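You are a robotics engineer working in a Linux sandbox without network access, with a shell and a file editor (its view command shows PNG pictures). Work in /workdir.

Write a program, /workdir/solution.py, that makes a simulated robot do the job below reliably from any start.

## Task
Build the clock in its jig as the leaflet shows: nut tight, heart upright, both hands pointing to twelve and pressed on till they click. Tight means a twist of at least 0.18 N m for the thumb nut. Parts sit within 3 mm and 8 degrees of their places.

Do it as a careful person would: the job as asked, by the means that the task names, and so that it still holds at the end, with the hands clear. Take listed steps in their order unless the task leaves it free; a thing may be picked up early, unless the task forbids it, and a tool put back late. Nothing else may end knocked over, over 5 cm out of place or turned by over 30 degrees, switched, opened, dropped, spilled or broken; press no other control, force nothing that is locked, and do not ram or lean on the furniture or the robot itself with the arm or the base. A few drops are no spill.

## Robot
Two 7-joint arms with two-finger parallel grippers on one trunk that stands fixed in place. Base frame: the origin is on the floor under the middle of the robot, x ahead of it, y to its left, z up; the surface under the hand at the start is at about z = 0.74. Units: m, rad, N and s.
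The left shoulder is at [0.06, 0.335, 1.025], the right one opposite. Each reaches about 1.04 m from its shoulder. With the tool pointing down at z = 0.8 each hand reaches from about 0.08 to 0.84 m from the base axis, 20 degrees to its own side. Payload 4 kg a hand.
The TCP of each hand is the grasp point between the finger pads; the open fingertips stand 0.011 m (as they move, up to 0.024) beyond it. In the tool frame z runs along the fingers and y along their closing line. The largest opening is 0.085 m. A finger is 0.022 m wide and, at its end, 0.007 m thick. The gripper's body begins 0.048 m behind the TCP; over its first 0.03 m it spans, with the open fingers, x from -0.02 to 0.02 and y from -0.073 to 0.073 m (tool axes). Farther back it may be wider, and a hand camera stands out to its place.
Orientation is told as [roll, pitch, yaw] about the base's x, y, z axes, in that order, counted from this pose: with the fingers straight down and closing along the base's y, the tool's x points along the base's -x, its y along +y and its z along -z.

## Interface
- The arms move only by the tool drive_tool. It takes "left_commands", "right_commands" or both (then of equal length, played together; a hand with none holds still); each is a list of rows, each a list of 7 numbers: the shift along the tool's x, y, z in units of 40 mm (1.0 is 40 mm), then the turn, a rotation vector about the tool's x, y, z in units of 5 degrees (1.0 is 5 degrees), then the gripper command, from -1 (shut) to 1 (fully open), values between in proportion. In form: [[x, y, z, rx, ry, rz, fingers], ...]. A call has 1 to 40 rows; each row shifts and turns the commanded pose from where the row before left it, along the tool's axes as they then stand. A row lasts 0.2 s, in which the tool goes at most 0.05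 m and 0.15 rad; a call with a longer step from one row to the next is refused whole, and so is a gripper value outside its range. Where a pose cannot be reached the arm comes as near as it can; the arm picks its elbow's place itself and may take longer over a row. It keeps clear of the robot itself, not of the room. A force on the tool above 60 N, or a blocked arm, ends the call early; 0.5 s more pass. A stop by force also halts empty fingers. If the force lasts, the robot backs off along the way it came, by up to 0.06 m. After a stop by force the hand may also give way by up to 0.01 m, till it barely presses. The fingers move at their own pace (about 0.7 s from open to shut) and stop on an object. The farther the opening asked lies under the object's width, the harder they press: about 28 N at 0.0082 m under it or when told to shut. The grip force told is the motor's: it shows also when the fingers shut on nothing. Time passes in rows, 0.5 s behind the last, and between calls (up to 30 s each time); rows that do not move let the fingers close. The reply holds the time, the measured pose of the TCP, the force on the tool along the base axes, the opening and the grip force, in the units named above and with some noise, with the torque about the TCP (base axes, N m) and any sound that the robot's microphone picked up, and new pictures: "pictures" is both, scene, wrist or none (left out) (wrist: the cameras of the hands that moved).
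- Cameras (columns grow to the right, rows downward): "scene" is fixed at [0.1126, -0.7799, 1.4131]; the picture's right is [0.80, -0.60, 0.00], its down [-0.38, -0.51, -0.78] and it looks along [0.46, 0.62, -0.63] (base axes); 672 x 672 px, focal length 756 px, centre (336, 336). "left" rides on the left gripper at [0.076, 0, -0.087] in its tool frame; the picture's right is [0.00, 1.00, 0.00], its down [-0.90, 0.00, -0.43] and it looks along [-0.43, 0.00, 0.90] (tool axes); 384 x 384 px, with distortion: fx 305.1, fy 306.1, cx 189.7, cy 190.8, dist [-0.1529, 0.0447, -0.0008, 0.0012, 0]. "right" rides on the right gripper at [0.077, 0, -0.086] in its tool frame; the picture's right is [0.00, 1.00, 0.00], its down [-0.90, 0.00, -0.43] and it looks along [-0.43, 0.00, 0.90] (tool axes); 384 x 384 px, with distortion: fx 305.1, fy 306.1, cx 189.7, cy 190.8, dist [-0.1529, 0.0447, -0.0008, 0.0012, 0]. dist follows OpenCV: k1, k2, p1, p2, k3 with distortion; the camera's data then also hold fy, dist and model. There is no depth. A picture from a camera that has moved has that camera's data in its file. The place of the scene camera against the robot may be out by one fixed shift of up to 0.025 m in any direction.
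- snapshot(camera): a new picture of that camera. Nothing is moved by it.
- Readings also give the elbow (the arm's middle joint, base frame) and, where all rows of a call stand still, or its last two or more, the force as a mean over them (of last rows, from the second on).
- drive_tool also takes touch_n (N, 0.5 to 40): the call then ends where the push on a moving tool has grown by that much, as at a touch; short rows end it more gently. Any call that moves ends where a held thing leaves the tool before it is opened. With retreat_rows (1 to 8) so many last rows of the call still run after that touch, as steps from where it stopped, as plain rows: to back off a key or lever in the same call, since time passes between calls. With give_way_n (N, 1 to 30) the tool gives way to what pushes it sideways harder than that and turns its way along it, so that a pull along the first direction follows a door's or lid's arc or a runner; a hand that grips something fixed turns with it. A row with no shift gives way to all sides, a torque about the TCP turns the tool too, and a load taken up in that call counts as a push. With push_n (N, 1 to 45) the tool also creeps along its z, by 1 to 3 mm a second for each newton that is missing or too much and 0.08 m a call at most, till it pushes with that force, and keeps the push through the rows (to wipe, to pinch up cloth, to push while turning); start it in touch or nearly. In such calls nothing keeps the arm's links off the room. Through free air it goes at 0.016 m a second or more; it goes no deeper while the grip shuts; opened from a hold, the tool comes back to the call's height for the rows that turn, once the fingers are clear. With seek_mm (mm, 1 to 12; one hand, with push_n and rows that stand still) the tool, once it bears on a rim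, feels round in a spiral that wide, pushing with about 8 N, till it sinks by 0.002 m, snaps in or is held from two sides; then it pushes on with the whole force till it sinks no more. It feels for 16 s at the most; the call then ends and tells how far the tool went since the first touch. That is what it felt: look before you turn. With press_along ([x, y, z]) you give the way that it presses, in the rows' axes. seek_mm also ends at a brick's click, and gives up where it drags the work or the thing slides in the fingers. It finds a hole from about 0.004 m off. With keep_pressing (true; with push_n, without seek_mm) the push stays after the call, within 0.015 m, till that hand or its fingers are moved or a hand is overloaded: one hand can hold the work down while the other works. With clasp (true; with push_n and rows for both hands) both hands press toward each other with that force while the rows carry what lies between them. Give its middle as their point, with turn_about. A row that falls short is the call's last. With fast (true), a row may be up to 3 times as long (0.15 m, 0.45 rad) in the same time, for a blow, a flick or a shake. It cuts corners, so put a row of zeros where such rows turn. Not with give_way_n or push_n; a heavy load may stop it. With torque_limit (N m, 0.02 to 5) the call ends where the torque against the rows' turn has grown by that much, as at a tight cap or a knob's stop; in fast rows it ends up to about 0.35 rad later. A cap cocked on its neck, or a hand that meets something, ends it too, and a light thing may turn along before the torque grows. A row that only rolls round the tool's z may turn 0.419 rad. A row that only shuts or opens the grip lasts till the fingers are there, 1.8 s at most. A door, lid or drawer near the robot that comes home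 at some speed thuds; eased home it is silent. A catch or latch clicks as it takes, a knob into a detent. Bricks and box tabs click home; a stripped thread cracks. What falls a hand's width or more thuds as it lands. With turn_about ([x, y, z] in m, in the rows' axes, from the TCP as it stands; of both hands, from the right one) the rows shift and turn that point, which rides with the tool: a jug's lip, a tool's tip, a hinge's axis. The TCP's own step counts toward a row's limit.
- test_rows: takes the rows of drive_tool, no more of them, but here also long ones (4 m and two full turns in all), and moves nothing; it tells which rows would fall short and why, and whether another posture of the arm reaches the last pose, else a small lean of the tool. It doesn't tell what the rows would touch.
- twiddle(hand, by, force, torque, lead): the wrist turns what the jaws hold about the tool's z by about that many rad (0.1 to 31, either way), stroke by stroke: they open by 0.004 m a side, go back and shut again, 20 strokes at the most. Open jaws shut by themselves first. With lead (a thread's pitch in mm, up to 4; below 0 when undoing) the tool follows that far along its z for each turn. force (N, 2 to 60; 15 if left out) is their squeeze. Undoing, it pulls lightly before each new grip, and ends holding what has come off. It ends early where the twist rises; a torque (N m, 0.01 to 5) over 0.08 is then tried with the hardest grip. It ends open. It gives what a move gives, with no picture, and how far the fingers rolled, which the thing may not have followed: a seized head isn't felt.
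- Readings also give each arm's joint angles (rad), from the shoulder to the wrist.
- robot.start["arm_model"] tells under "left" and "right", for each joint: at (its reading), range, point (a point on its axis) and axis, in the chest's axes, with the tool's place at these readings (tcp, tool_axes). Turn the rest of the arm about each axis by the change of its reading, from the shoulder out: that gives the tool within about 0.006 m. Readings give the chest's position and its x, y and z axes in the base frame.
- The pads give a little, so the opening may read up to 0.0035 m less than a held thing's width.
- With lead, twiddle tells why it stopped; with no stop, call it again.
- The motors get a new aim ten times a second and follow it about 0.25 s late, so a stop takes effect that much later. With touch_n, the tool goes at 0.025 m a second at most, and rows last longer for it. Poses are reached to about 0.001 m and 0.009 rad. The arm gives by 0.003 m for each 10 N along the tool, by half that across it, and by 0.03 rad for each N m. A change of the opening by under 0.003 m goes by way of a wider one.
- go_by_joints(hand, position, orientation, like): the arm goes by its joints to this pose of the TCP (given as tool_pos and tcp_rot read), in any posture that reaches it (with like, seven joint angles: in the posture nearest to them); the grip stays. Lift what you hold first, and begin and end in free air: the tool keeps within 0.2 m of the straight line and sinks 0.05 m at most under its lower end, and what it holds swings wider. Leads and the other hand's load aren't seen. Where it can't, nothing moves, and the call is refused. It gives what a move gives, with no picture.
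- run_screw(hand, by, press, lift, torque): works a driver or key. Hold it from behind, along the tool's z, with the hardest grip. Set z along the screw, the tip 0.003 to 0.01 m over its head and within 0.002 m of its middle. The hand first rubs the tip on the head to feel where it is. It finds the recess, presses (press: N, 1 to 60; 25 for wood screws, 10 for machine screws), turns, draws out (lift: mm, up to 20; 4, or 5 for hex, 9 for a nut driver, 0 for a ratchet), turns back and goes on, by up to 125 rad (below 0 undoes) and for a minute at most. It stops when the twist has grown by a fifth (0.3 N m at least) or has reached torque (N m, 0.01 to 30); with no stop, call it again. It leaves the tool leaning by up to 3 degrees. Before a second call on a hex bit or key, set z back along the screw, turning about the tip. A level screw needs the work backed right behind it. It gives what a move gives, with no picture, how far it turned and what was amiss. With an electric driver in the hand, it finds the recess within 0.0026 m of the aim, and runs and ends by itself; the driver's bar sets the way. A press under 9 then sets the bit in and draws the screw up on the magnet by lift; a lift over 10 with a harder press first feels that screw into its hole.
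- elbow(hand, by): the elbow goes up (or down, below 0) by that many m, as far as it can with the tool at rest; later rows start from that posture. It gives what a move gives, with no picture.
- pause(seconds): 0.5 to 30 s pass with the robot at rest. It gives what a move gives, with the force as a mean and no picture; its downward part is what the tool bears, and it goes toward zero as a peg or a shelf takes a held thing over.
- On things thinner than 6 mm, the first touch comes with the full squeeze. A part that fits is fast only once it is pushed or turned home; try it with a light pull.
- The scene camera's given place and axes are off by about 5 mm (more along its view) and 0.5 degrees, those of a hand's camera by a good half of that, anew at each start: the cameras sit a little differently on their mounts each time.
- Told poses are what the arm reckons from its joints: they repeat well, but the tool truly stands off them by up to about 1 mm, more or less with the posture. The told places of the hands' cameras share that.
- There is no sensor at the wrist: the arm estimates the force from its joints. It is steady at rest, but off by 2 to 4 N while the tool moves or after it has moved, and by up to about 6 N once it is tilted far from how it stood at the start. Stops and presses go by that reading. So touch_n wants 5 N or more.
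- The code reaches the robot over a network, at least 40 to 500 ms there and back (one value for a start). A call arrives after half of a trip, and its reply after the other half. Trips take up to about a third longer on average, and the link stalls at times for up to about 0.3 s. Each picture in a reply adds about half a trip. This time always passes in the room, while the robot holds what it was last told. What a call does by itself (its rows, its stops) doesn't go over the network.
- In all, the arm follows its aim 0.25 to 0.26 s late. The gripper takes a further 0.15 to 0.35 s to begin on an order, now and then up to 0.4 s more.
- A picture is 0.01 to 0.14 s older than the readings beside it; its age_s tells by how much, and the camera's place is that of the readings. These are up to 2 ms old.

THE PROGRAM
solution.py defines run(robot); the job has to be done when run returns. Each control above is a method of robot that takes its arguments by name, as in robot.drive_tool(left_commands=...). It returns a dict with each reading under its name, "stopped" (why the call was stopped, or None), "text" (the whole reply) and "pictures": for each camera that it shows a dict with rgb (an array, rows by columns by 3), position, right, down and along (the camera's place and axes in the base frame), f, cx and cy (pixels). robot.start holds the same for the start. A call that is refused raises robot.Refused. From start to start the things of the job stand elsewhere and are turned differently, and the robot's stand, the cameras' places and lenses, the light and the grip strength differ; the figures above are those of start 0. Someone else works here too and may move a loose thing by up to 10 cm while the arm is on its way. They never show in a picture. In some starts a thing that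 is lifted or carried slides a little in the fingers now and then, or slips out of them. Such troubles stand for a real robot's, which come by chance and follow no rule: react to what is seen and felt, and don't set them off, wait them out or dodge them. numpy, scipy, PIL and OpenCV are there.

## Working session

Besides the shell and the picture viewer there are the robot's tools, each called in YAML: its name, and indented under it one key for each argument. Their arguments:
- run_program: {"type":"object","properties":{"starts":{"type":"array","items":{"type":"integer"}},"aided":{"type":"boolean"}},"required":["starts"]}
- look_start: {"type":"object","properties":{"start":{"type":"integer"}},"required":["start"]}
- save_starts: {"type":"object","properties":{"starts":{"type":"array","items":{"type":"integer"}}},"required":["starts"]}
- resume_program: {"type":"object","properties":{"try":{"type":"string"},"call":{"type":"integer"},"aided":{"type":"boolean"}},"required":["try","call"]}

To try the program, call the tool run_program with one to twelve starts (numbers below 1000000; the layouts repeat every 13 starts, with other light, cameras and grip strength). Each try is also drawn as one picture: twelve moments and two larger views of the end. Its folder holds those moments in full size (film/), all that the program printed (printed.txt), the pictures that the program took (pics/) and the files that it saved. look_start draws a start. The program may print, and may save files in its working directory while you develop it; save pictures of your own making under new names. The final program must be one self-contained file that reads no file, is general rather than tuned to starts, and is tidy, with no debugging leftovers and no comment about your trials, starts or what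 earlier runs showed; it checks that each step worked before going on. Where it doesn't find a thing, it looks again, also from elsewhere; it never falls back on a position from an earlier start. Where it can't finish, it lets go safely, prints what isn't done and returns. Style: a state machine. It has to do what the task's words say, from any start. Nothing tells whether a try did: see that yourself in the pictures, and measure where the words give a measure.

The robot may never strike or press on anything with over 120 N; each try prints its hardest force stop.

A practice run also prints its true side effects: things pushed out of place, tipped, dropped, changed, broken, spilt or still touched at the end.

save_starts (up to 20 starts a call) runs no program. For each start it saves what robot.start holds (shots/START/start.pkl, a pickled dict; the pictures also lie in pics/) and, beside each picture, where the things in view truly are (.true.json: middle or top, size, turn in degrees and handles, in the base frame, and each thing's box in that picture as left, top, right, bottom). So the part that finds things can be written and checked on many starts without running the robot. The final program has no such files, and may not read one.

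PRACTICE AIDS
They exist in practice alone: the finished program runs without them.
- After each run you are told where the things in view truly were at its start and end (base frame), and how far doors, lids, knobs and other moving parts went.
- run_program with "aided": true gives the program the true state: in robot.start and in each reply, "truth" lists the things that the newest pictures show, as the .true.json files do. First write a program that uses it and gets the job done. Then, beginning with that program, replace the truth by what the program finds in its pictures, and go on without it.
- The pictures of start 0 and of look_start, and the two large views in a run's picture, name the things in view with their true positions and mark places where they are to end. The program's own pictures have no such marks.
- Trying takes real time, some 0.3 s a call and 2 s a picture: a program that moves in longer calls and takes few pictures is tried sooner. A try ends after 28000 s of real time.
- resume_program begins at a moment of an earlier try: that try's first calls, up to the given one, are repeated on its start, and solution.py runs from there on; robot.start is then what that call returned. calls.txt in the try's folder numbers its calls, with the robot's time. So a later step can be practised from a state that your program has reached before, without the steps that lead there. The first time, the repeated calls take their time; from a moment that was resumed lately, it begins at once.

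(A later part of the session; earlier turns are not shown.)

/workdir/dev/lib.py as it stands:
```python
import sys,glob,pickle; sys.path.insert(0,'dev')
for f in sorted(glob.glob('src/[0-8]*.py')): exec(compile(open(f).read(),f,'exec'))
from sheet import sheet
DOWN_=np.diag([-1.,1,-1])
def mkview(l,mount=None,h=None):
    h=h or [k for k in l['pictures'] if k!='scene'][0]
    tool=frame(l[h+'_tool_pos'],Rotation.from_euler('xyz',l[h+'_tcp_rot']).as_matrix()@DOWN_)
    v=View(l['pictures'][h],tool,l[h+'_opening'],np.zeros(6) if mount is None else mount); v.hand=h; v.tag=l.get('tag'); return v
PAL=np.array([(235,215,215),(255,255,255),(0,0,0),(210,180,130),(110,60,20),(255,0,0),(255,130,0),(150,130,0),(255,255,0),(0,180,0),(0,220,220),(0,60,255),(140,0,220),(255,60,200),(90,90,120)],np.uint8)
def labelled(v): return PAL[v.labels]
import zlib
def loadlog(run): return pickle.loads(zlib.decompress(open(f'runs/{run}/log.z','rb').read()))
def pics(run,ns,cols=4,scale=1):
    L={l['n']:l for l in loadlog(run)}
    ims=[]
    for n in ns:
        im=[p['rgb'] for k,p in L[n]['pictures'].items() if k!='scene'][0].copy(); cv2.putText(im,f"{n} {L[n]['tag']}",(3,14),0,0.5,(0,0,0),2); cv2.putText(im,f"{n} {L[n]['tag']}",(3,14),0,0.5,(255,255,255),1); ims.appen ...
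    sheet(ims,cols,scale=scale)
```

```bash
cd /workdir && ls && wc -l src/*.py dev/*.py && cat build.sh && cat dev/wrap.py dev/cfg.py dev/ed.py dev/off.py
```

```text
build.sh
dev
pics
runs
shots
solution.py
src
start0
v
   165 src/10_geometry.py
   139 src/20_kit.py
   144 src/30_vision.py
   223 src/35_fit.py
   173 src/40_bench.py
   248 src/50_arm.py
   185 src/60_plan.py
   446 src/80_build.py
    40 dev/ba.py
    41 dev/base0.py
    31 dev/cam.py
     4 dev/cfg.py
    38 dev/col.py
    41 dev/e1.py
    23 dev/e2.py
    51 dev/e3.py
     8 dev/ed.py
    18 dev/lib.py
    16 dev/m1.py
    39 dev/m2.py
    19 dev/m3.py
    35 dev/m4.py
    11 dev/m5.py
    69 dev/meas.py
    29 dev/ms.py
    16 dev/o1.py
    22 dev/o2.py
    13 dev/off.py
     2 dev/p.py
     7 dev/sheet.py
     9 dev/t1.py
    36 dev/t2.py
    11 dev/t3.py
     8 dev/t4.py
     7 dev/t5.py
    14 dev/th.py
   138 dev/wrap.py
    14 dev/x1.py
    15 dev/x2.py
  2548 total
#!/bin/bash
# usage: build.sh final | build.sh [extra config file]
cd /workdir
if [ "$1" = final ]; then cat src/*.py > solution.py; else
python3 - "$@" <<'P'
import sys,glob
s=''.join(open(f).read() for f in sorted(glob.glob('src/*.py')))
cfg=open('dev/cfg.py').read()+''.join(open(a).read() if a.endswith('.py') else a+'\n' for a in sys.argv[1:])
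open('solution.py','w').write(s+open('dev/wrap.py').read().replace('#CONFIG',cfg))
P
fi
python3 -c "import ast;ast.parse(open('/workdir/solution.py').read())" && wc -l solution.py

# ================= development wrapper (not part of the final program)
import pickle, zlib, io, os, time, glob, traceback
RESUME = None
_print=print; _out=[]
def print(*a): _out.append(' '.join(map(str,a)))
#CONFIG
class Rec:
    def __init__(s, robot, base=0):
        s.r=robot; s.start=robot.start; s.Refused=robot.Refused; s.n=base; s.log=[]; s.tag=''; s.verbose=False
    def __getattr__(s, name):
        f=getattr(s.r,name)
        def call(**k):
            s.n+=1
            o=f(**k)
            if o.get('pictures'):
                s.log.append(dict({kk:v for kk,v in o.items() if kk not in('text',)},tag=s.tag,n=s.n))
            special=name!='drive_tool' or 'push_n' in k or o.get('stopped') or 'torque_limit' in k
            if special:
                h=k.get('hand') or ('left' if 'left_commands' in k else 'right')
                extra=[l.split('; the commanded')[0] for l in o['text'].split('\n') if not l.startswith(('left_','right_','chest','time_s','left joints','right joints','truth'))]
                print(f"   #{s.n} t{o['time_s']} {name}",{a:b for a,b in k.items() if 'commands' not in a and a not in('pictures','press_along')},np.round(np.array(o[h+'_tool_pos'])*1e3,1),'F',o[h+'_wrist_force'],'op',o[h+'_opening'],' | '.join(extra).replace('the force on the tool changed by as much as was asked','TOUCH').replace(' hand)',')')[:400])
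            s.last=o
            return o
        return call
def _named():
    d={k:v for k,v in globals().items() if isinstance(v,(Shape,State)) or (isinstance(v,type) and v.__module__==Shape.__module__)}
    d.update({'S'+s.name:s for s in State})
    return d
def _dump(b,name):
    ids={id(v):k for k,v in _named().items()}
    class P(pickle.Pickler):
        def persistent_id(s,o):
            if isinstance(o,Rec): return 'robot'
            if isinstance(o,Part): return 'part:'+o.name
            return ids.get(id(o))
    f=io.BytesIO(); d=b.bench.distances; b.bench.distances=None
    keep=[(v,{k:v.__dict__.pop(k) for k in('tones',) if k in v.__dict__}) for v in [v for _,v in b.overview]+b.views]
    for _,v in b.overview: v.masks={}
    P(f).dump(b); b.bench.distances=d
    for v,k in keep: v.__dict__.update(k)
    open(name,'wb').write(zlib.compress(f.getvalue(),1))
def _load(name,robot):
    named=_named(); parts={p.name:p for p in leaflet_steps()}
    class U(pickle.Unpickler):
        def persistent_load(s,k):
            return robot if k=='robot' else parts[k[5:]] if k.startswith('part:') else named[k]
    return U(io.BytesIO(zlib.decompress(open(name,'rb').read()))).load()
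def _sname(sh):
    return next((k for k,v in globals().items() if v is sh),sh.paints[0])
def _ps(p): return f"({p[0,3]*1e3:.1f},{p[1,3]*1e3:.1f},{p[2,3]*1e3:.1f} yaw{azimuth(p[:3,0])/DEG:.1f} lean{lean(p)/DEG:.1f})"
def _st(s): return f"[{s[0]*1e3:.1f},{s[1]*1e3:.1f},{s[2]*1e3:.1f},{s[3]/DEG:.0f},{s[4]/DEG:.0f}]"
_t0=time.time(); _tiles=[]; _quiet=[0]; _rec=[None]
def _tile(v,shape,pose,text,others=()):
    loc,n,px,w=find_edges(v,shape,pose,2,others); al=v.project(apply(pose,shape.points))
    lo,hi=np.maximum(al.min(0),0),np.minimum(al.max(0),384); c=(lo+hi)/2; half=max((hi-lo).max()/2*1.15,30); zoom=100/half
    M=np.array([[zoom,0,-(c[0]-half)*zoom],[0,zoom,-(c[1]-half)*zoom]],float)
    im=cv2.warpAffine(v.rgb,M,(200,200),flags=cv2.INTER_CUBIC).clip(0,255).astype(np.uint8)
    if len(loc):
        for u in v.project(apply(pose,loc)): cv2.circle(im,tuple(int(q) for q in ((u-c+half)*zoom).round()),0,(0,255,255),-1)
    cv2.putText(im,text,(2,12),0,0.4,(255,255,255),2); cv2.putText(im,text,(2,12),0,0.4,(0,0,0),1)
    _tiles.append(im)
_fit=fit
def fit(shape,pose,views,slack,*a,**k):
    p,ag=_fit(shape,pose,views,slack,*a,**k)
    if not _quiet[0] and _rec[0]:
        d=(p[:3,3]-pose[:3,3])*1e3; w=spin_vector(p[:3,:3]@pose[:3,:3].T)/DEG
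        if k.get('axes') is not None: d=k['axes'].T@d; w=k['axes'].T@w
        print(f"   #{_rec[0].n} fit {_sname(shape)} {_ps(p)} ag {ag:.2f} d{np.round(d,1)} w{np.round(w,1)}"+(f" mount{np.round(k['mount']*1e3,1)}" if k.get('mount') is not None else ''))
        if shape is not PLAIN_DIAL: _tile(views[-1],shape,p,f"{_rec[0].n} {_sname(shape)} {ag:.2f}",k.get('others',()))
    return p,ag
_search=search_pose
def search_pose(part,views,spot,floors,*a,**k):
    _quiet[0]+=1; t=time.process_time()
    try: p,sc,ag=_search(part,views,spot,floors,*a,**k)
    finally: _quiet[0]-=1
    if _rec[0]:
        print(f"   #{_rec[0].n} search {part.name} {_ps(p)} iou {sc:.2f} ag {ag:.2f} paint {has_paint(views[0],part,p)} {time.process_time()-t:.1f}s")
        for v in views: _tile(v,part.shape,p,f"{_rec[0].n} {part.name[:8]} {sc:.2f} {ag:.2f}")
    return p,sc,ag
_sdial=search_dial
def search_dial(views,spot):
    _quiet[0]+=1; t=time.process_time()
    try: p,ag=_sdial(views,spot)
    finally: _quiet[0]-=1
    if _rec[0] and p is not None:
        print(f"   #{_rec[0].n} search dial {_ps(p)} ag {ag:.2f} {time.process_time()-t:.1f}s"); _tile(views[-1],DIAL,p,f"{_rec[0].n} dial {ag:.2f}")
    return p,ag
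_hold=find_hold
def _truth(reply,part):
    T=reply.get('truth') or []; T=T['things'] if isinstance(T,dict) else T
    return T
def find_hold(part,hold,view,*a,**k):
    _quiet[0]+=1; t=time.process_time()
    try: h,ag=_hold(part,hold,view,*a,**k)
    finally: _quiet[0]-=1
    r=_rec[0]
    if r:
        p=view.tool@h; pts=part.shape.points; c=apply(p,(pts.min(0)+pts.max(0))/2)
        tr=[t for t in _truth(r.last,part) if norm(t['centre']-c)<0.02]
        tr=f"truth-fit {np.round((tr[0]['centre']-c)@view.tool[:3,:3]*1e3,1)} tilt {tr[0]['tilt']} yaw {wrap((tr[0]['yaw']+90)*DEG-azimuth(p[:3,0]),part.period or 1e-3)/DEG:.0f}" if tr else ''
        print(f"   #{r.n} hold d{np.round((apply(h,part.shape.middle)-apply(hold,part.shape.middle))*1e3,1)} w{np.round(spin_vector(h[:3,:3]@hold[:3,:3].T)/DEG,1)} lean {lean(p)/DEG:.0f} ag {ag:.2f} {time.process_time()-t:.1f}s {tr}")
        _tile(view,part.shape,p,f"{r.n} hold {ag:.2f}"); r.log[-1]['hold']=(part.name,hold.copy(),np.array(view.pose))
    return h,ag
def _wrapstate(name):
    f=getattr(Builder,name)
    def g(b):
        r=b.robot; r.tag=name+' '+(b.part.name if b.part else '')
        open('debug.txt','w').write('\n'.join(_out)+'\n')
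        if name in SAVE: _dump(b,f'state_{r.n:04d}.z')
        t=time.process_time()
        if name not in('choose',): print(f"#{r.n} t{r.last['time_s'] if 'last' in r.__dict__ else 0} {r.tag} ({time.time()-_t0:.0f})")
        if STOP and STOP(b,name): return State.DONE
        out=f(b)
        if name=='plan' and out is State.GRASP:
            m=b.move; print(f"   cost {m.cost:.2f} {m.arm.side} grasp{_st(m.grasp)} put{_st(m.put)} w{m.width*1e3:.1f} op{m.opening*1e3:.1f} final {m.final} {time.process_time()-t:.1f}s")
        if name in('grasp','seat','tighten') and b.move:
            a=b.move.arm; print(f"   opening {a.opening*1e3:.1f} tool-put {np.round((a.tool[:3,3]-b.move.put[:3])*1e3,1) if name!='grasp' else ''}")
        return out
    setattr(Builder,name,g)
def run(robot):
    for s in State:
        if s is not State.DONE: _wrapstate(s.name.lower())
    r=_rec[0]=Rec(robot,RESUME[1] if RESUME else 0)
    b=_load(f'/workdir/runs/{RESUME[0]}/state_{RESUME[1]:04d}.z',r) if RESUME else Builder(r)
    try:
        if HOOK: HOOK(b)
        b.run()
    except Exception: _print(traceback.format_exc()[-900:]); print(traceback.format_exc())
    finally:
        if KEEP: open('log.z','wb').write(zlib.compress(pickle.dumps(r.log),1))
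        for k in range(0,len(_tiles),40):
            ims=_tiles[k:k+40]
            while len(ims)%8: ims.append(ims[0]*0)
            cv2.imwrite(f'tiles{k//40}.png',np.vstack([np.hstack(ims[i:i+8]) for i in range(0,len(ims),8)])[...,::-1])
        open('debug.txt','w').write('\n'.join(_out)+'\n')
        _print('\n'.join([l[:150] for l in _out if not l.startswith(('#',' '))][-8:]))
        _print('calls',r.n,'cpu',round(time.process_time()),'built',len(b.bench.built))
SAVE=('choose','seat')
STOP=None
HOOK=None
KEEP=True
def sub(f,a,b,n=1):
    f='/workdir/'+f if not f.startswith('/') else f
    s=open(f).read(); assert s.count(a)>=1,(f,a); open(f,'w').write(s.replace(a,b) if n==0 else s.replace(a,b,n))
def between(f,a,b,new):
    f='/workdir/'+f if not f.startswith('/') else f
    s=open(f).read(); i=s.index(a); j=s.index(b,i) if b else len(s); open(f,'w').write(s[:i]+new+s[j:])
G,K,V,F,B,A,PL,BU=['src/'+n+'.py' for n in '10_geometry 20_kit 30_vision 35_fit 40_bench 50_arm 60_plan 80_build'.split()]
W='dev/wrap.py'
import sys,glob,os
sys.path.insert(0,'dev')
_src=''.join(open(f).read() for f in sorted(glob.glob('src/*.py')))
exec(compile(_src,'src','exec'))
_w=open('dev/wrap.py').read().replace('#CONFIG',open('dev/cfg.py').read()).replace("def print(*a): _out.append(' '.join(map(str,a)))","")
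exec(compile(_w,'wrap','exec'))
exec(open('dev/lib.py').read().split('\n',2)[2])
np.set_printoptions(suppress=True,linewidth=170)
def state(run,n): return _load(f'runs/{run}/state_{n:04d}.z',None)
def showmap(b,name='v/a.png',marks=()):
    im=PAL[b.bench.labels].copy()
    for m in marks: cv2.circle(im,tuple(map(int,b.bench.cell(m)))[::-1],6,(255,0,255),2)
    cv2.imwrite(name,im[::-1,::-1,::-1][100:,100:-100])
```

```bash
cd /workdir && cat src/10_geometry.py src/20_kit.py src/30_vision.py
```

```text
import itertools
import math
import re
from collections import Counter
from dataclasses import dataclass
from enum import Enum, auto
from functools import cache, cached_property

import cv2
import numpy as np
from scipy.spatial.transform import Rotation

MM = 0.001
DEG = math.pi / 180
TURN = 2 * math.pi
X, Y, Z = np.eye(3)


# ---------------------------------------------------------------- geometry

def spin(vector):
    """Rotation matrix of a rotation vector."""
    return cv2.Rodrigues(np.asarray(vector, float))[0]


def spin_vector(rotation):
    """Rotation vector of a rotation matrix."""
    return Rotation.from_matrix(rotation).as_rotvec()


def frame(origin=(0, 0, 0), axes=None):
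    """A 4 x 4 pose."""
    pose = np.eye(4)
    pose[:3, 3] = origin
    if axes is not None:
        pose[:3, :3] = axes
    return pose


def upright(x, y, z, yaw=0.0):
    return frame((x, y, z), spin(Z * yaw))


def apply(pose, points):
    return np.asarray(points, float) @ pose[:3, :3].T + pose[:3, 3]


def inverse(pose):
    return frame(-pose[:3, :3].T @ pose[:3, 3], pose[:3, :3].T)


def azimuth(vector):
    return math.atan2(vector[1], vector[0])


def heading(angle):
    return np.array([math.cos(angle), math.sin(angle), 0.0])


def wrap(angle, period=TURN):
    return (angle + period / 2) % period - period / 2


def lean(pose):
    """Angle between a pose's z and the vertical."""
    return math.acos(np.clip(pose[2, 2], -1, 1))


def norm(vector):
    return float(np.linalg.norm(vector))


def unit(vectors):
    return vectors / np.maximum(np.linalg.norm(vectors, axis=-1, keepdims=True), 1e-12)


def ring(radius, x=0.0, y=0.0, corners=32):
    angles = np.arange(corners) * TURN / corners
    return np.c_[x + radius * np.cos(angles), y + radius * np.sin(angles)]


def box(x0, x1, y0, y1):
    return np.array([[x0, y0], [x1, y0], [x1, y1], [x0, y1]], float)


def square(side, x=0.0, y=0.0):
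    return box(x - side / 2, x + side / 2, y - side / 2, y + side / 2)


class Shape:
    """A body made of convex pieces.

    A piece is (paint, outline, levels), in mm: an anticlockwise outline, raised through levels
    that are a height or a (height, scale of the outline).
    """

    def __init__(self, *pieces):
        self.paints = [piece[0] for piece in pieces]
        self.corners, planes, ends, faces, owner = [], [], [], [], []
        for index, (_, outline, levels) in enumerate(pieces):
            outline = np.asarray(outline, float)
            middle, n, first = outline.mean(0), len(outline), sum(map(len, planes))
            levels = [level if isinstance(level, tuple) else (level, 1.0) for level in levels]
            low = np.array([np.c_[middle + (outline - middle) * s, np.full(n, z)] for z, s in levels]) * MM
            beside = np.roll(low, -1, 1)
            normals = unit(np.cross(beside[:-1] - low[:-1], low[1:] - low[:-1])).reshape(-1, 3)
            sides = np.c_[normals, -(normals * low[:-1].reshape(-1, 3)).sum(1)]
            planes.append(np.vstack([sides, [0, 0, -1, low[0, 0, 2]], [0, 0, 1, -low[-1, 0, 2]]]))
            side = first + np.arange(len(sides)).reshape(-1, n)
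            band = np.vstack([np.full(n, first + len(sides)), side, np.full(n, first + len(sides) + 1)])
            ends += [np.stack([low, beside], 2).reshape(-1, 2, 3), np.stack([low[:-1], low[1:]], 2).reshape(-1, 2, 3)]
            faces += [np.c_[band[:-1].ravel(), band[1:].ravel()], np.c_[side.ravel(), np.roll(side, 1, 1).ravel()]]
            owner += [index] * (2 * len(sides) + n)
            self.corners.append(low.reshape(-1, 3))
        self.first = np.cumsum([0] + [len(p) for p in planes[:-1]])
        self.planes, self.ends, self.faces = np.vstack(planes), np.vstack(ends), np.vstack(faces)
        self.owner = np.array(owner)
        self.sharp = (self.planes[self.faces[:, 0], :3] * self.planes[self.faces[:, 1], :3]).sum(1) < 0.5
        self.points = np.vstack(self.corners)
        self.middle = self.corners[0].mean(0)
        self.radius = np.linalg.norm(self.points[:, :2], axis=1).max()

    @cached_property
    def wire(self):
        """Points along all edges, 3 mm apart or so."""
        shares = np.linspace(0, 1, 24)[:, None, None]
        points = (self.ends[:, 0] * shares + self.ends[:, 1] * (1 - shares)).reshape(-1, 3)
        return points[np.unique(np.round(points / (3 * MM)), axis=0, return_index=True)[1]]

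    def height(self, points):
        """Signed distance of points from every face's plane."""
        return points @ self.planes[:, :3].T + self.planes[:, 3]

    def gaps(self, points):
        """A lower bound of each point's distance from each piece, below zero inside it."""
        return np.maximum.reduceat(self.height(points), self.first, axis=1)

    def hides(self, eye, points, swell=-0.05 * MM):
        """Whether the body stands between the eye and each point."""
        start, end = self.height(eye[None]) - swell, self.height(points) - swell
        crossing = start / np.where(np.abs(start - end) < 1e-12, 1e-12, start - end)
        enter = np.where(start > 0, np.where(end < 0, crossing, 2.0), 0.0)
        leave = np.where((start <= 0) & (end > 0), crossing, 1.0)
        return (np.maximum.reduceat(enter, self.first, axis=1)
                < np.minimum.reduceat(leave, self.first, axis=1)).any(1)

    def edges(self, eye, spacing):
        """Evenly spaced places on the edges that the eye sees: (edge numbers, fractions along them)."""
        front = (self.height(eye[None])[0] > 0)[self.faces]
        seen = np.flatnonzero((front[:, 0] != front[:, 1]) | (front.all(1) & self.sharp))
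        along = self.ends[seen, 1] - self.ends[seen, 0]
        length = np.linalg.norm(np.cross(along, unit(self.ends[seen, 0] - eye)), axis=1) + 1e-9
        total = np.cumsum(length)
        marks = np.arange(spacing / 2, total[-1], spacing)
        which = np.searchsorted(total, marks)
        edge, fraction = seen[which], 1 - (total[which] - marks) / length[which]
        points = self.on_edges(edge, fraction)
        gaps = self.gaps(points)
        gaps[np.arange(len(edge)), self.owner[edge]] = 1.0
        keep = (gaps.min(1) > 0.05 * MM) & ~self.hides(eye, points)
        return edge[keep], fraction[keep]

    def on_edges(self, edge, fraction):
        return self.ends[edge, 0] + (self.ends[edge, 1] - self.ends[edge, 0]) * fraction[:, None]


# ---------------------------------------------------------------- the kit
# Each body has its origin under its middle, z up and x toward twelve o'clock. Sizes are in mm.

def stem(outline):
    return "wood", outline, [(0, 0.75), 1.2, 9]


def lobe(side):
    points = np.vstack([ring(6, 3.3, side * 5.75, 24), [-11, 0]])
    return "red", cv2.convexHull(np.float32(points))[:, 0], [8.5, 22]


def clock_hand(paint, height, width, length, thickness):
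    blade = [(3, -2.5), (0.7 * length, -width), (length, 0), (0.7 * length, width), (3, 2.5)]
    return [(paint, ring(7.95), [0, height]), (paint, blade, [0.3, thickness])]


def hole(outline, height):
    return "hole", outline, [height + 0.06, height + 0.1]


def hour_place(hour):
    return 80 * heading(-hour * 30 * DEG)[:2]


def jig_shape():
    pieces = [("wood", square(149), [0, 10]), ("wood", box(-36.3, -28.6, -28.6, 28.6), [10, 20]),
              ("steel", ring(2.3, -46, 0, 12), [10, 35])]
    for side in (1, -1):
        pieces.append(("white", box(-11, 11, *sorted((side * 74, side * 95))), [0, 2.5]))
        pieces.append(("wood", box(28.6, 36.3, *sorted((side * 9.7, side * 28.6))), [10, 20]))
        for end in (1, -1):
            pieces.append(("wood", box(*sorted((end * 14.3, end * 36.3)), *sorted((side * 28.6, side * 36.3))), [10, 20]))
            pieces.append(("wood", ring(8, end * 56, side * 56, 24), [10, 26]))
    return Shape(*pieces)


def dial_shape():
    holes = [hole(ring(3.9, *hour_place(h), 16) if h % 3 else square(7.95, *hour_place(h)), 10) for h in range(12)]
    return Shape(("wood", ring(100, corners=72), [0, 10]), ("yellow", ring(21), [9.5, 19.3]),
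                 hole(ring(3.2, -46, 0, 16), 10), hole(ring(4.1, corners=16), 19.3), *holes)


JIG, DIAL = jig_shape(), dial_shape()
PLAIN_DIAL = Shape(("wood", ring(100, corners=72), [0, 10]), ("yellow", ring(21), [9.5, 19.3]))
BOARD = Shape(("wood", box(-70, 70, -90, 90), [0, 14]),
              *(hole(ring(3.9, x, y, 16), 14) for x in (-50, 0, 50) for y in (-69, -23, 23, 69)))
LEAFLET = Shape(("white", box(0, 297, -210, 210), [-3, 0]))
BEHIND_LEAFLET = Shape(("white", box(-5, 305, -213, 213), [-260, 2]))
LEAFLET_FROM_JIG = frame((0.194, 0, 0), spin(Y * -60 * DEG))
MOVEMENT = Shape(("black", square(56), [0, 16.3]), ("black", box(27, 44, -8.5, 8.5), [0, 4]),
                 ("brass", ring(4, corners=12), [16, 43]), ("white", ring(2.8, corners=12), [42, 57]),
                 ("brass", ring(1.4, corners=8), [56, 62]))
NUT = Shape(("brass", ring(13, corners=12), [0, 9.3]), hole(ring(4.1, corners=16), 9.3))
SQUARE = Shape(("black", square(17.9), [8.5, 22]), stem(square(7.6)))
HEART = Shape(lobe(1), lobe(-1), stem(square(7.6)))
HOUR_HAND = Shape(*clock_hand("blue", 10.2, 7.9, 46, 3), hole(ring(2.3, corners=12), 10))
MINUTE_HAND = Shape(*clock_hand("red", 12, 6, 68, 2.2))


def round_peg(paint):
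    return Shape((paint, ring(9.9), [8.5, 21.3, (23.3, 0.82)]), stem(ring(3.85, corners=16)))


def tipped(directions, leans):
    """The turns of a part that leans by each angle toward each of its own directions; both in degrees."""
    return [spin(heading((direction + 90) * DEG) * angle * DEG) for angle in leans
            for direction in directions[:1 if angle in (0, 180) else None]]


@dataclass
class Grip:
    """A way for the pads to hold a part."""

    angle: float            # direction (degrees) of the closing line in the part; None if any will do
    band: tuple             # the pads touch between these heights (mm)
    pieces: tuple = (0,)    # the pieces of its shape that they touch
    anchor: tuple = (0, 0)  # the middle of the touch (mm), seen from above
    seats: bool = True      # whether it can be seated so


@dataclass(eq=False)
class Part:
    name: str
    kind: str
    shape: Shape
    period: float           # the turn about its axis after which it is the same; 0 if it is round
    rests: list             # the ways it can lie
    grips: list
    tilts: tuple            # least and most tilt (degrees) of the tool that seats it
    seat: float             # height (mm) of its place above the underside of the dial
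    entry: float            # how far (mm) above its place it first meets the clock
    force: float            # the push (N) that takes it home
    basin: float = 45       # let go leaning by less than this (degrees), it comes to rest upright
    hour: int = 0

    @property
    def paint(self):
        return self.shape.paints[0]

    def span(self, grip, turn):
        """From where to where the part, so turned in the tool frame, reaches along the closing line."""
        across = np.vstack([self.shape.corners[piece] for piece in grip.pieces]) @ turn[1]
        return across.min(), across.max()

    def difference(self, one, other):
        """Angle between two poses, the part's symmetry left out."""
        tip = math.acos(np.clip(one[:3, 2] @ other[:3, 2], -1, 1))
        if not self.period:
            return tip
        return max(tip, abs(wrap(azimuth(other[:3, :3].T @ one[:3, 0]), self.period)))


def peg(name, shape, period, sides, grips, hour):
    return Part(f"{name} peg at {hour}", "peg", shape, period, tipped(sides, (0, 48, 90, 180)), grips,
                tilts=(-35, 40), seat=1.5, entry=8.5, force=10, basin=3, hour=hour)


def hand(name, shape, height, seat):
    grips = [Grip(angle, (0, height)) for angle in (78, 90, 102)] + [Grip(0, (0, 7), (0, 1), seats=False)]
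    return Part(name, "hand", shape, TURN, tipped([90, -90], [0, 90, 180]), grips,
                tilts=(-12, 32), seat=seat, entry=45.7 - seat, force=20, basin=35)


def leaflet_steps():
    """The parts in the order in which the leaflet adds them."""
    edges = [Grip(90 - angle, (0, 16.3), anchor=20 * side * heading(angle * DEG)[:2], seats=False)
             for angle in (0, 90) for side in (1, -1)]
    colours = (("teal", 5), ("green", 4), ("yellow", 2), ("orange", 1), ("brown", 11), ("pink", 10), ("purple", 8), ("blue", 7))
    return [Part("movement", "movement", MOVEMENT, TURN, tipped([90, 180, 270], [0, 90]) + tipped([0, 90, 180, 270], [122]),
                 [Grip(90, (0, 16.3)), *edges], tilts=(-12, 32), seat=-16.3, entry=10, force=8),
            Part("dial", "dial", DIAL, TURN, [], [Grip(None, (10, 19.3), (1,))], tilts=(-12, 25), seat=0, entry=45.7, force=8),
            Part("thumb nut", "nut", NUT, TURN / 12, tipped([15], [0, 90]), [Grip(angle, (0, 9.3)) for angle in range(15, 180, 30)],
                 tilts=(-25, 32), seat=25.3, entry=20.4, force=4),
            *(peg("square", SQUARE, TURN / 4, [0], [Grip(angle, (8.5, 22)) for angle in (0, 90)], hour) for hour in (3, 6, 9)),
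            peg("heart", HEART, TURN, range(0, 360, 45), [Grip(angle, (8.5, 22), (0, 1)) for angle in (0, 45, 90, 135)], 12),
            *(peg(paint, round_peg(paint), 0, [0], [Grip(None, (8.5, 21.3))], hour) for paint, hour in colours),
            hand("hour hand", HOUR_HAND, 10, 29.3), hand("minute hand", MINUTE_HAND, 12, 40)]

# ---------------------------------------------------------------- vision

# Paints as (log red/green, log blue/green, least and most log brightness), relative to the table.
PAINTS = {
    "table": (0.0, 0.0, -0.7, 0.5), "white": (-0.25, 0.04, -0.1, 1.0), "black": (-0.21, 0.0, -3.0, -0.35),
    "wood": (-0.04, -0.36, -0.3, 0.6), "brown": (0.1, -0.21, -1.3, -0.2), "red": (0.72, 0.03, -0.9, 0.5),
    "orange": (0.27, -0.72, -0.4, 0.6), "brass": (-0.05, -0.9, -1.0, 0.5), "yellow": (-0.21, -0.95, -0.1, 0.7),
    "green": (-1.03, -0.5, -0.7, 0.5), "teal": (-1.2, 0.02, -0.7, 0.6), "blue": (-0.66, 0.5, -0.6, 0.6),
    "purple": (0.13, 0.66, -0.6, 0.6), "pink": (0.15, 0.18, -0.2, 0.7),
}
LABEL = {paint: number for number, paint in enumerate(PAINTS)}
WARM = ("orange", "brass", "yellow")


def paint_cost(tones, paint):
    """How unlike a paint each tone is."""
    red, blue, least, most = PAINTS[paint]
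    light = tones[..., 2]
    depth = math.hypot(red, blue)
    c, s = (red / depth, blue / depth) if depth else (1.0, 0.0)
    along, across = 0.045 + 0.22 * depth, 0.045 + 0.07 * depth
    u, v = tones[..., 0] - red, tones[..., 1] - blue
    if paint == "black":    # its dark sides mirror the table
        u = u - np.clip(u, 0, np.clip(-0.6 - light, 0, 0.3))
    return (((c * u + s * v) / along) ** 2 + ((c * v - s * u) / across) ** 2
            + ((light - np.clip(light, least, most)) / 0.1) ** 2 + 2 * math.log(along * across / 0.045 ** 2))


@cache
def gripper_shape(opening):
    """The fingers and the palm as the hand's camera sees them, in the tool frame."""
    half, tip = opening / 2 / MM, finger_tip(opening) / MM
    pieces = [("hand", box(-22, 22, -45, 45), [-90, -47])]
    for side in (1, -1):
        pieces.append(("hand", box(-11.3, 11.3, *sorted((side * (half + 0.2), side * (half + 8.5)))), [tip - 39, tip + 0.5]))
        pieces.append(("hand", box(-9, 9, *sorted((side * (half + 5), side * (half + 16)))), [tip - 40, tip - 12]))
        pieces.append(("hand", box(-16, 16, *sorted((side * (half - 1), side * (half + 32)))), [tip - 70, tip - 33]))
        pieces.append(("hand", box(-21, 21, *sorted((side * (half + 12), side * 78))), [tip - 90, tip - 42]))
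    return Shape(*pieces)


def finger_tip(opening):
    """How far the fingertips stand beyond the TCP."""
    return float(np.interp(opening, [0.0, 0.021, 0.032, 0.043, 0.054, 0.064, 0.075, 0.085],
                           [0.0240, 0.0242, 0.0236, 0.0225, 0.0207, 0.0184, 0.0153, 0.0117]))


class View:
    """A picture of a hand's camera, with the tool's pose and the correction of the camera's mount."""

    def __init__(self, picture, tool, opening, mount):
        self.rgb = np.asarray(picture["rgb"], np.float32)
        self.size = np.array(self.rgb.shape[1::-1])
        u, _, vt = np.linalg.svd(np.array([picture["right"], picture["down"], picture["along"]], float).T)
        self.told = frame(picture["position"], u @ vt)
        self.focal = np.array([picture["f"], picture.get("fy", picture["f"])], float)
        self.centre = np.array([picture["cx"], picture["cy"]], float)
        self.distortion = np.array(picture.get("dist", np.zeros(5)), float)
        self.tool, self.gripper = tool, gripper_shape(round(opening, 4))
        self.remount(mount)

    def remount(self, mount):
        self.pose = self.told @ frame(mount[:3], spin(mount[3:]))
        self.eye, self.masks = self.pose[:3, 3], {}
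        for outdated in ("free", "labels"):
            vars(self).pop(outdated, None)

    def project(self, points):
        local = (points - self.eye) @ self.pose[:3, :3]
        flat = np.clip(local[..., :2] / np.maximum(local[..., 2:], 1e-3), -2, 2)
        x, y = flat[..., 0], flat[..., 1]
        k1, k2, p1, p2, k3 = self.distortion
        r = x * x + y * y
        gain = 1 + r * (k1 + r * (k2 + r * k3))
        return np.stack([x * gain + 2 * p1 * x * y + p2 * (r + 2 * x * x),
                         y * gain + p1 * (r + 2 * y * y) + 2 * p2 * x * y], -1) * self.focal + self.centre

    def rays(self, pixels):
        pixels = np.asarray(pixels, float)
        matrix = np.array([[self.focal[0], 0, self.centre[0]], [0, self.focal[1], self.centre[1]], [0, 0, 1]])
        flat = cv2.undistortPoints(pixels.reshape(-1, 1, 2), matrix, self.distortion).reshape(pixels.shape)
        return unit(np.concatenate([flat, np.ones_like(flat[..., :1])], -1) @ self.pose[:3, :3].T)

    def at_height(self, pixels, z):
        rays = self.rays(pixels)
        return self.eye + rays * (z - self.eye[2]) / np.minimum(rays[..., 2:], -0.05)

    def shows(self, points, others=(), border=3):
        """Whether points lie in the picture and behind neither the gripper nor the other bodies."""
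        pixels = self.project(points)
        seen = ((pixels >= border) & (pixels <= self.size - 1 - border)).all(1)
        for shape, pose in ((self.gripper, self.tool), *others):
            back = inverse(pose)
            seen &= ~shape.hides(apply(back, self.eye), apply(back, points), 0.2 * MM)
        return seen

    def silhouette(self, shape, pose, paints=None):
        mask = np.zeros(self.rgb.shape[:2], np.uint8)
        for paint, corners in zip(shape.paints, shape.corners):
            if paints is None or paint in paints:
                outline = np.int32(np.round(self.project(apply(pose, corners)) * 16))
                cv2.fillConvexPoly(mask, cv2.convexHull(outline), 1, cv2.LINE_8, 4)
        return mask > 0

    @cached_property
    def free(self):
        """The pixels that the gripper leaves free."""
        return cv2.dilate(np.uint8(self.silhouette(self.gripper, self.tool)), np.ones((5, 5))) == 0

    @cached_property
    def tones(self):
        """Log chroma and log brightness of each pixel, relative to the table around it."""
        level = np.log(cv2.GaussianBlur(self.rgb, (0, 0), 0.7) + 3)
        chroma = level[..., ::2] - level[..., 1:2]
        table = (np.abs(chroma - [0.26, -0.02]) < [0.16, 0.14]).all(2) & (level[..., 1] > math.log(70)) & self.free
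        if table.sum() < 200:
            table = self.free
        table &= np.linalg.norm(chroma - np.median(chroma[table], 0), axis=2) < 0.07
        small = cv2.resize(np.dstack([level * table[..., None], table]).astype(np.float32), (48, 48),
                           interpolation=cv2.INTER_AREA)
        small = cv2.GaussianBlur(small, (0, 0), 5) + 0.02 * small.mean((0, 1))
        level = level - cv2.resize(small[..., :3] / (small[..., 3:] + 1e-9), tuple(map(int, self.size)))
        return np.dstack([level[..., 0] - level[..., 1], level[..., 2] - level[..., 1], level.max(2)])

    @cached_property
    def labels(self):
        return np.where(self.free, np.argmin([paint_cost(self.tones, paint) for paint in PAINTS], 0), -1).astype(np.int8)

    def painted(self, *paints):
        return np.isin(self.labels, [LABEL[paint] for paint in paints])

    def largest(self, *paints):
        """The middle pixel of the largest patch of these paints, if there is any."""
        count, _, stats, middles = cv2.connectedComponentsWithStats(np.uint8(self.painted(*paints)))
        return middles[1 + stats[1:, cv2.CC_STAT_AREA].argmax()] if count > 1 else None

    def mask(self, paint):
        """1 where a paint is seen, the warm paints taken as one; with None, where anything is."""
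        if paint not in self.masks:
            seen = self.free if paint is None else self.painted(*WARM) if paint in WARM else self.painted(paint)
            self.masks[paint] = np.float32(seen)
        return self.masks[paint]
```

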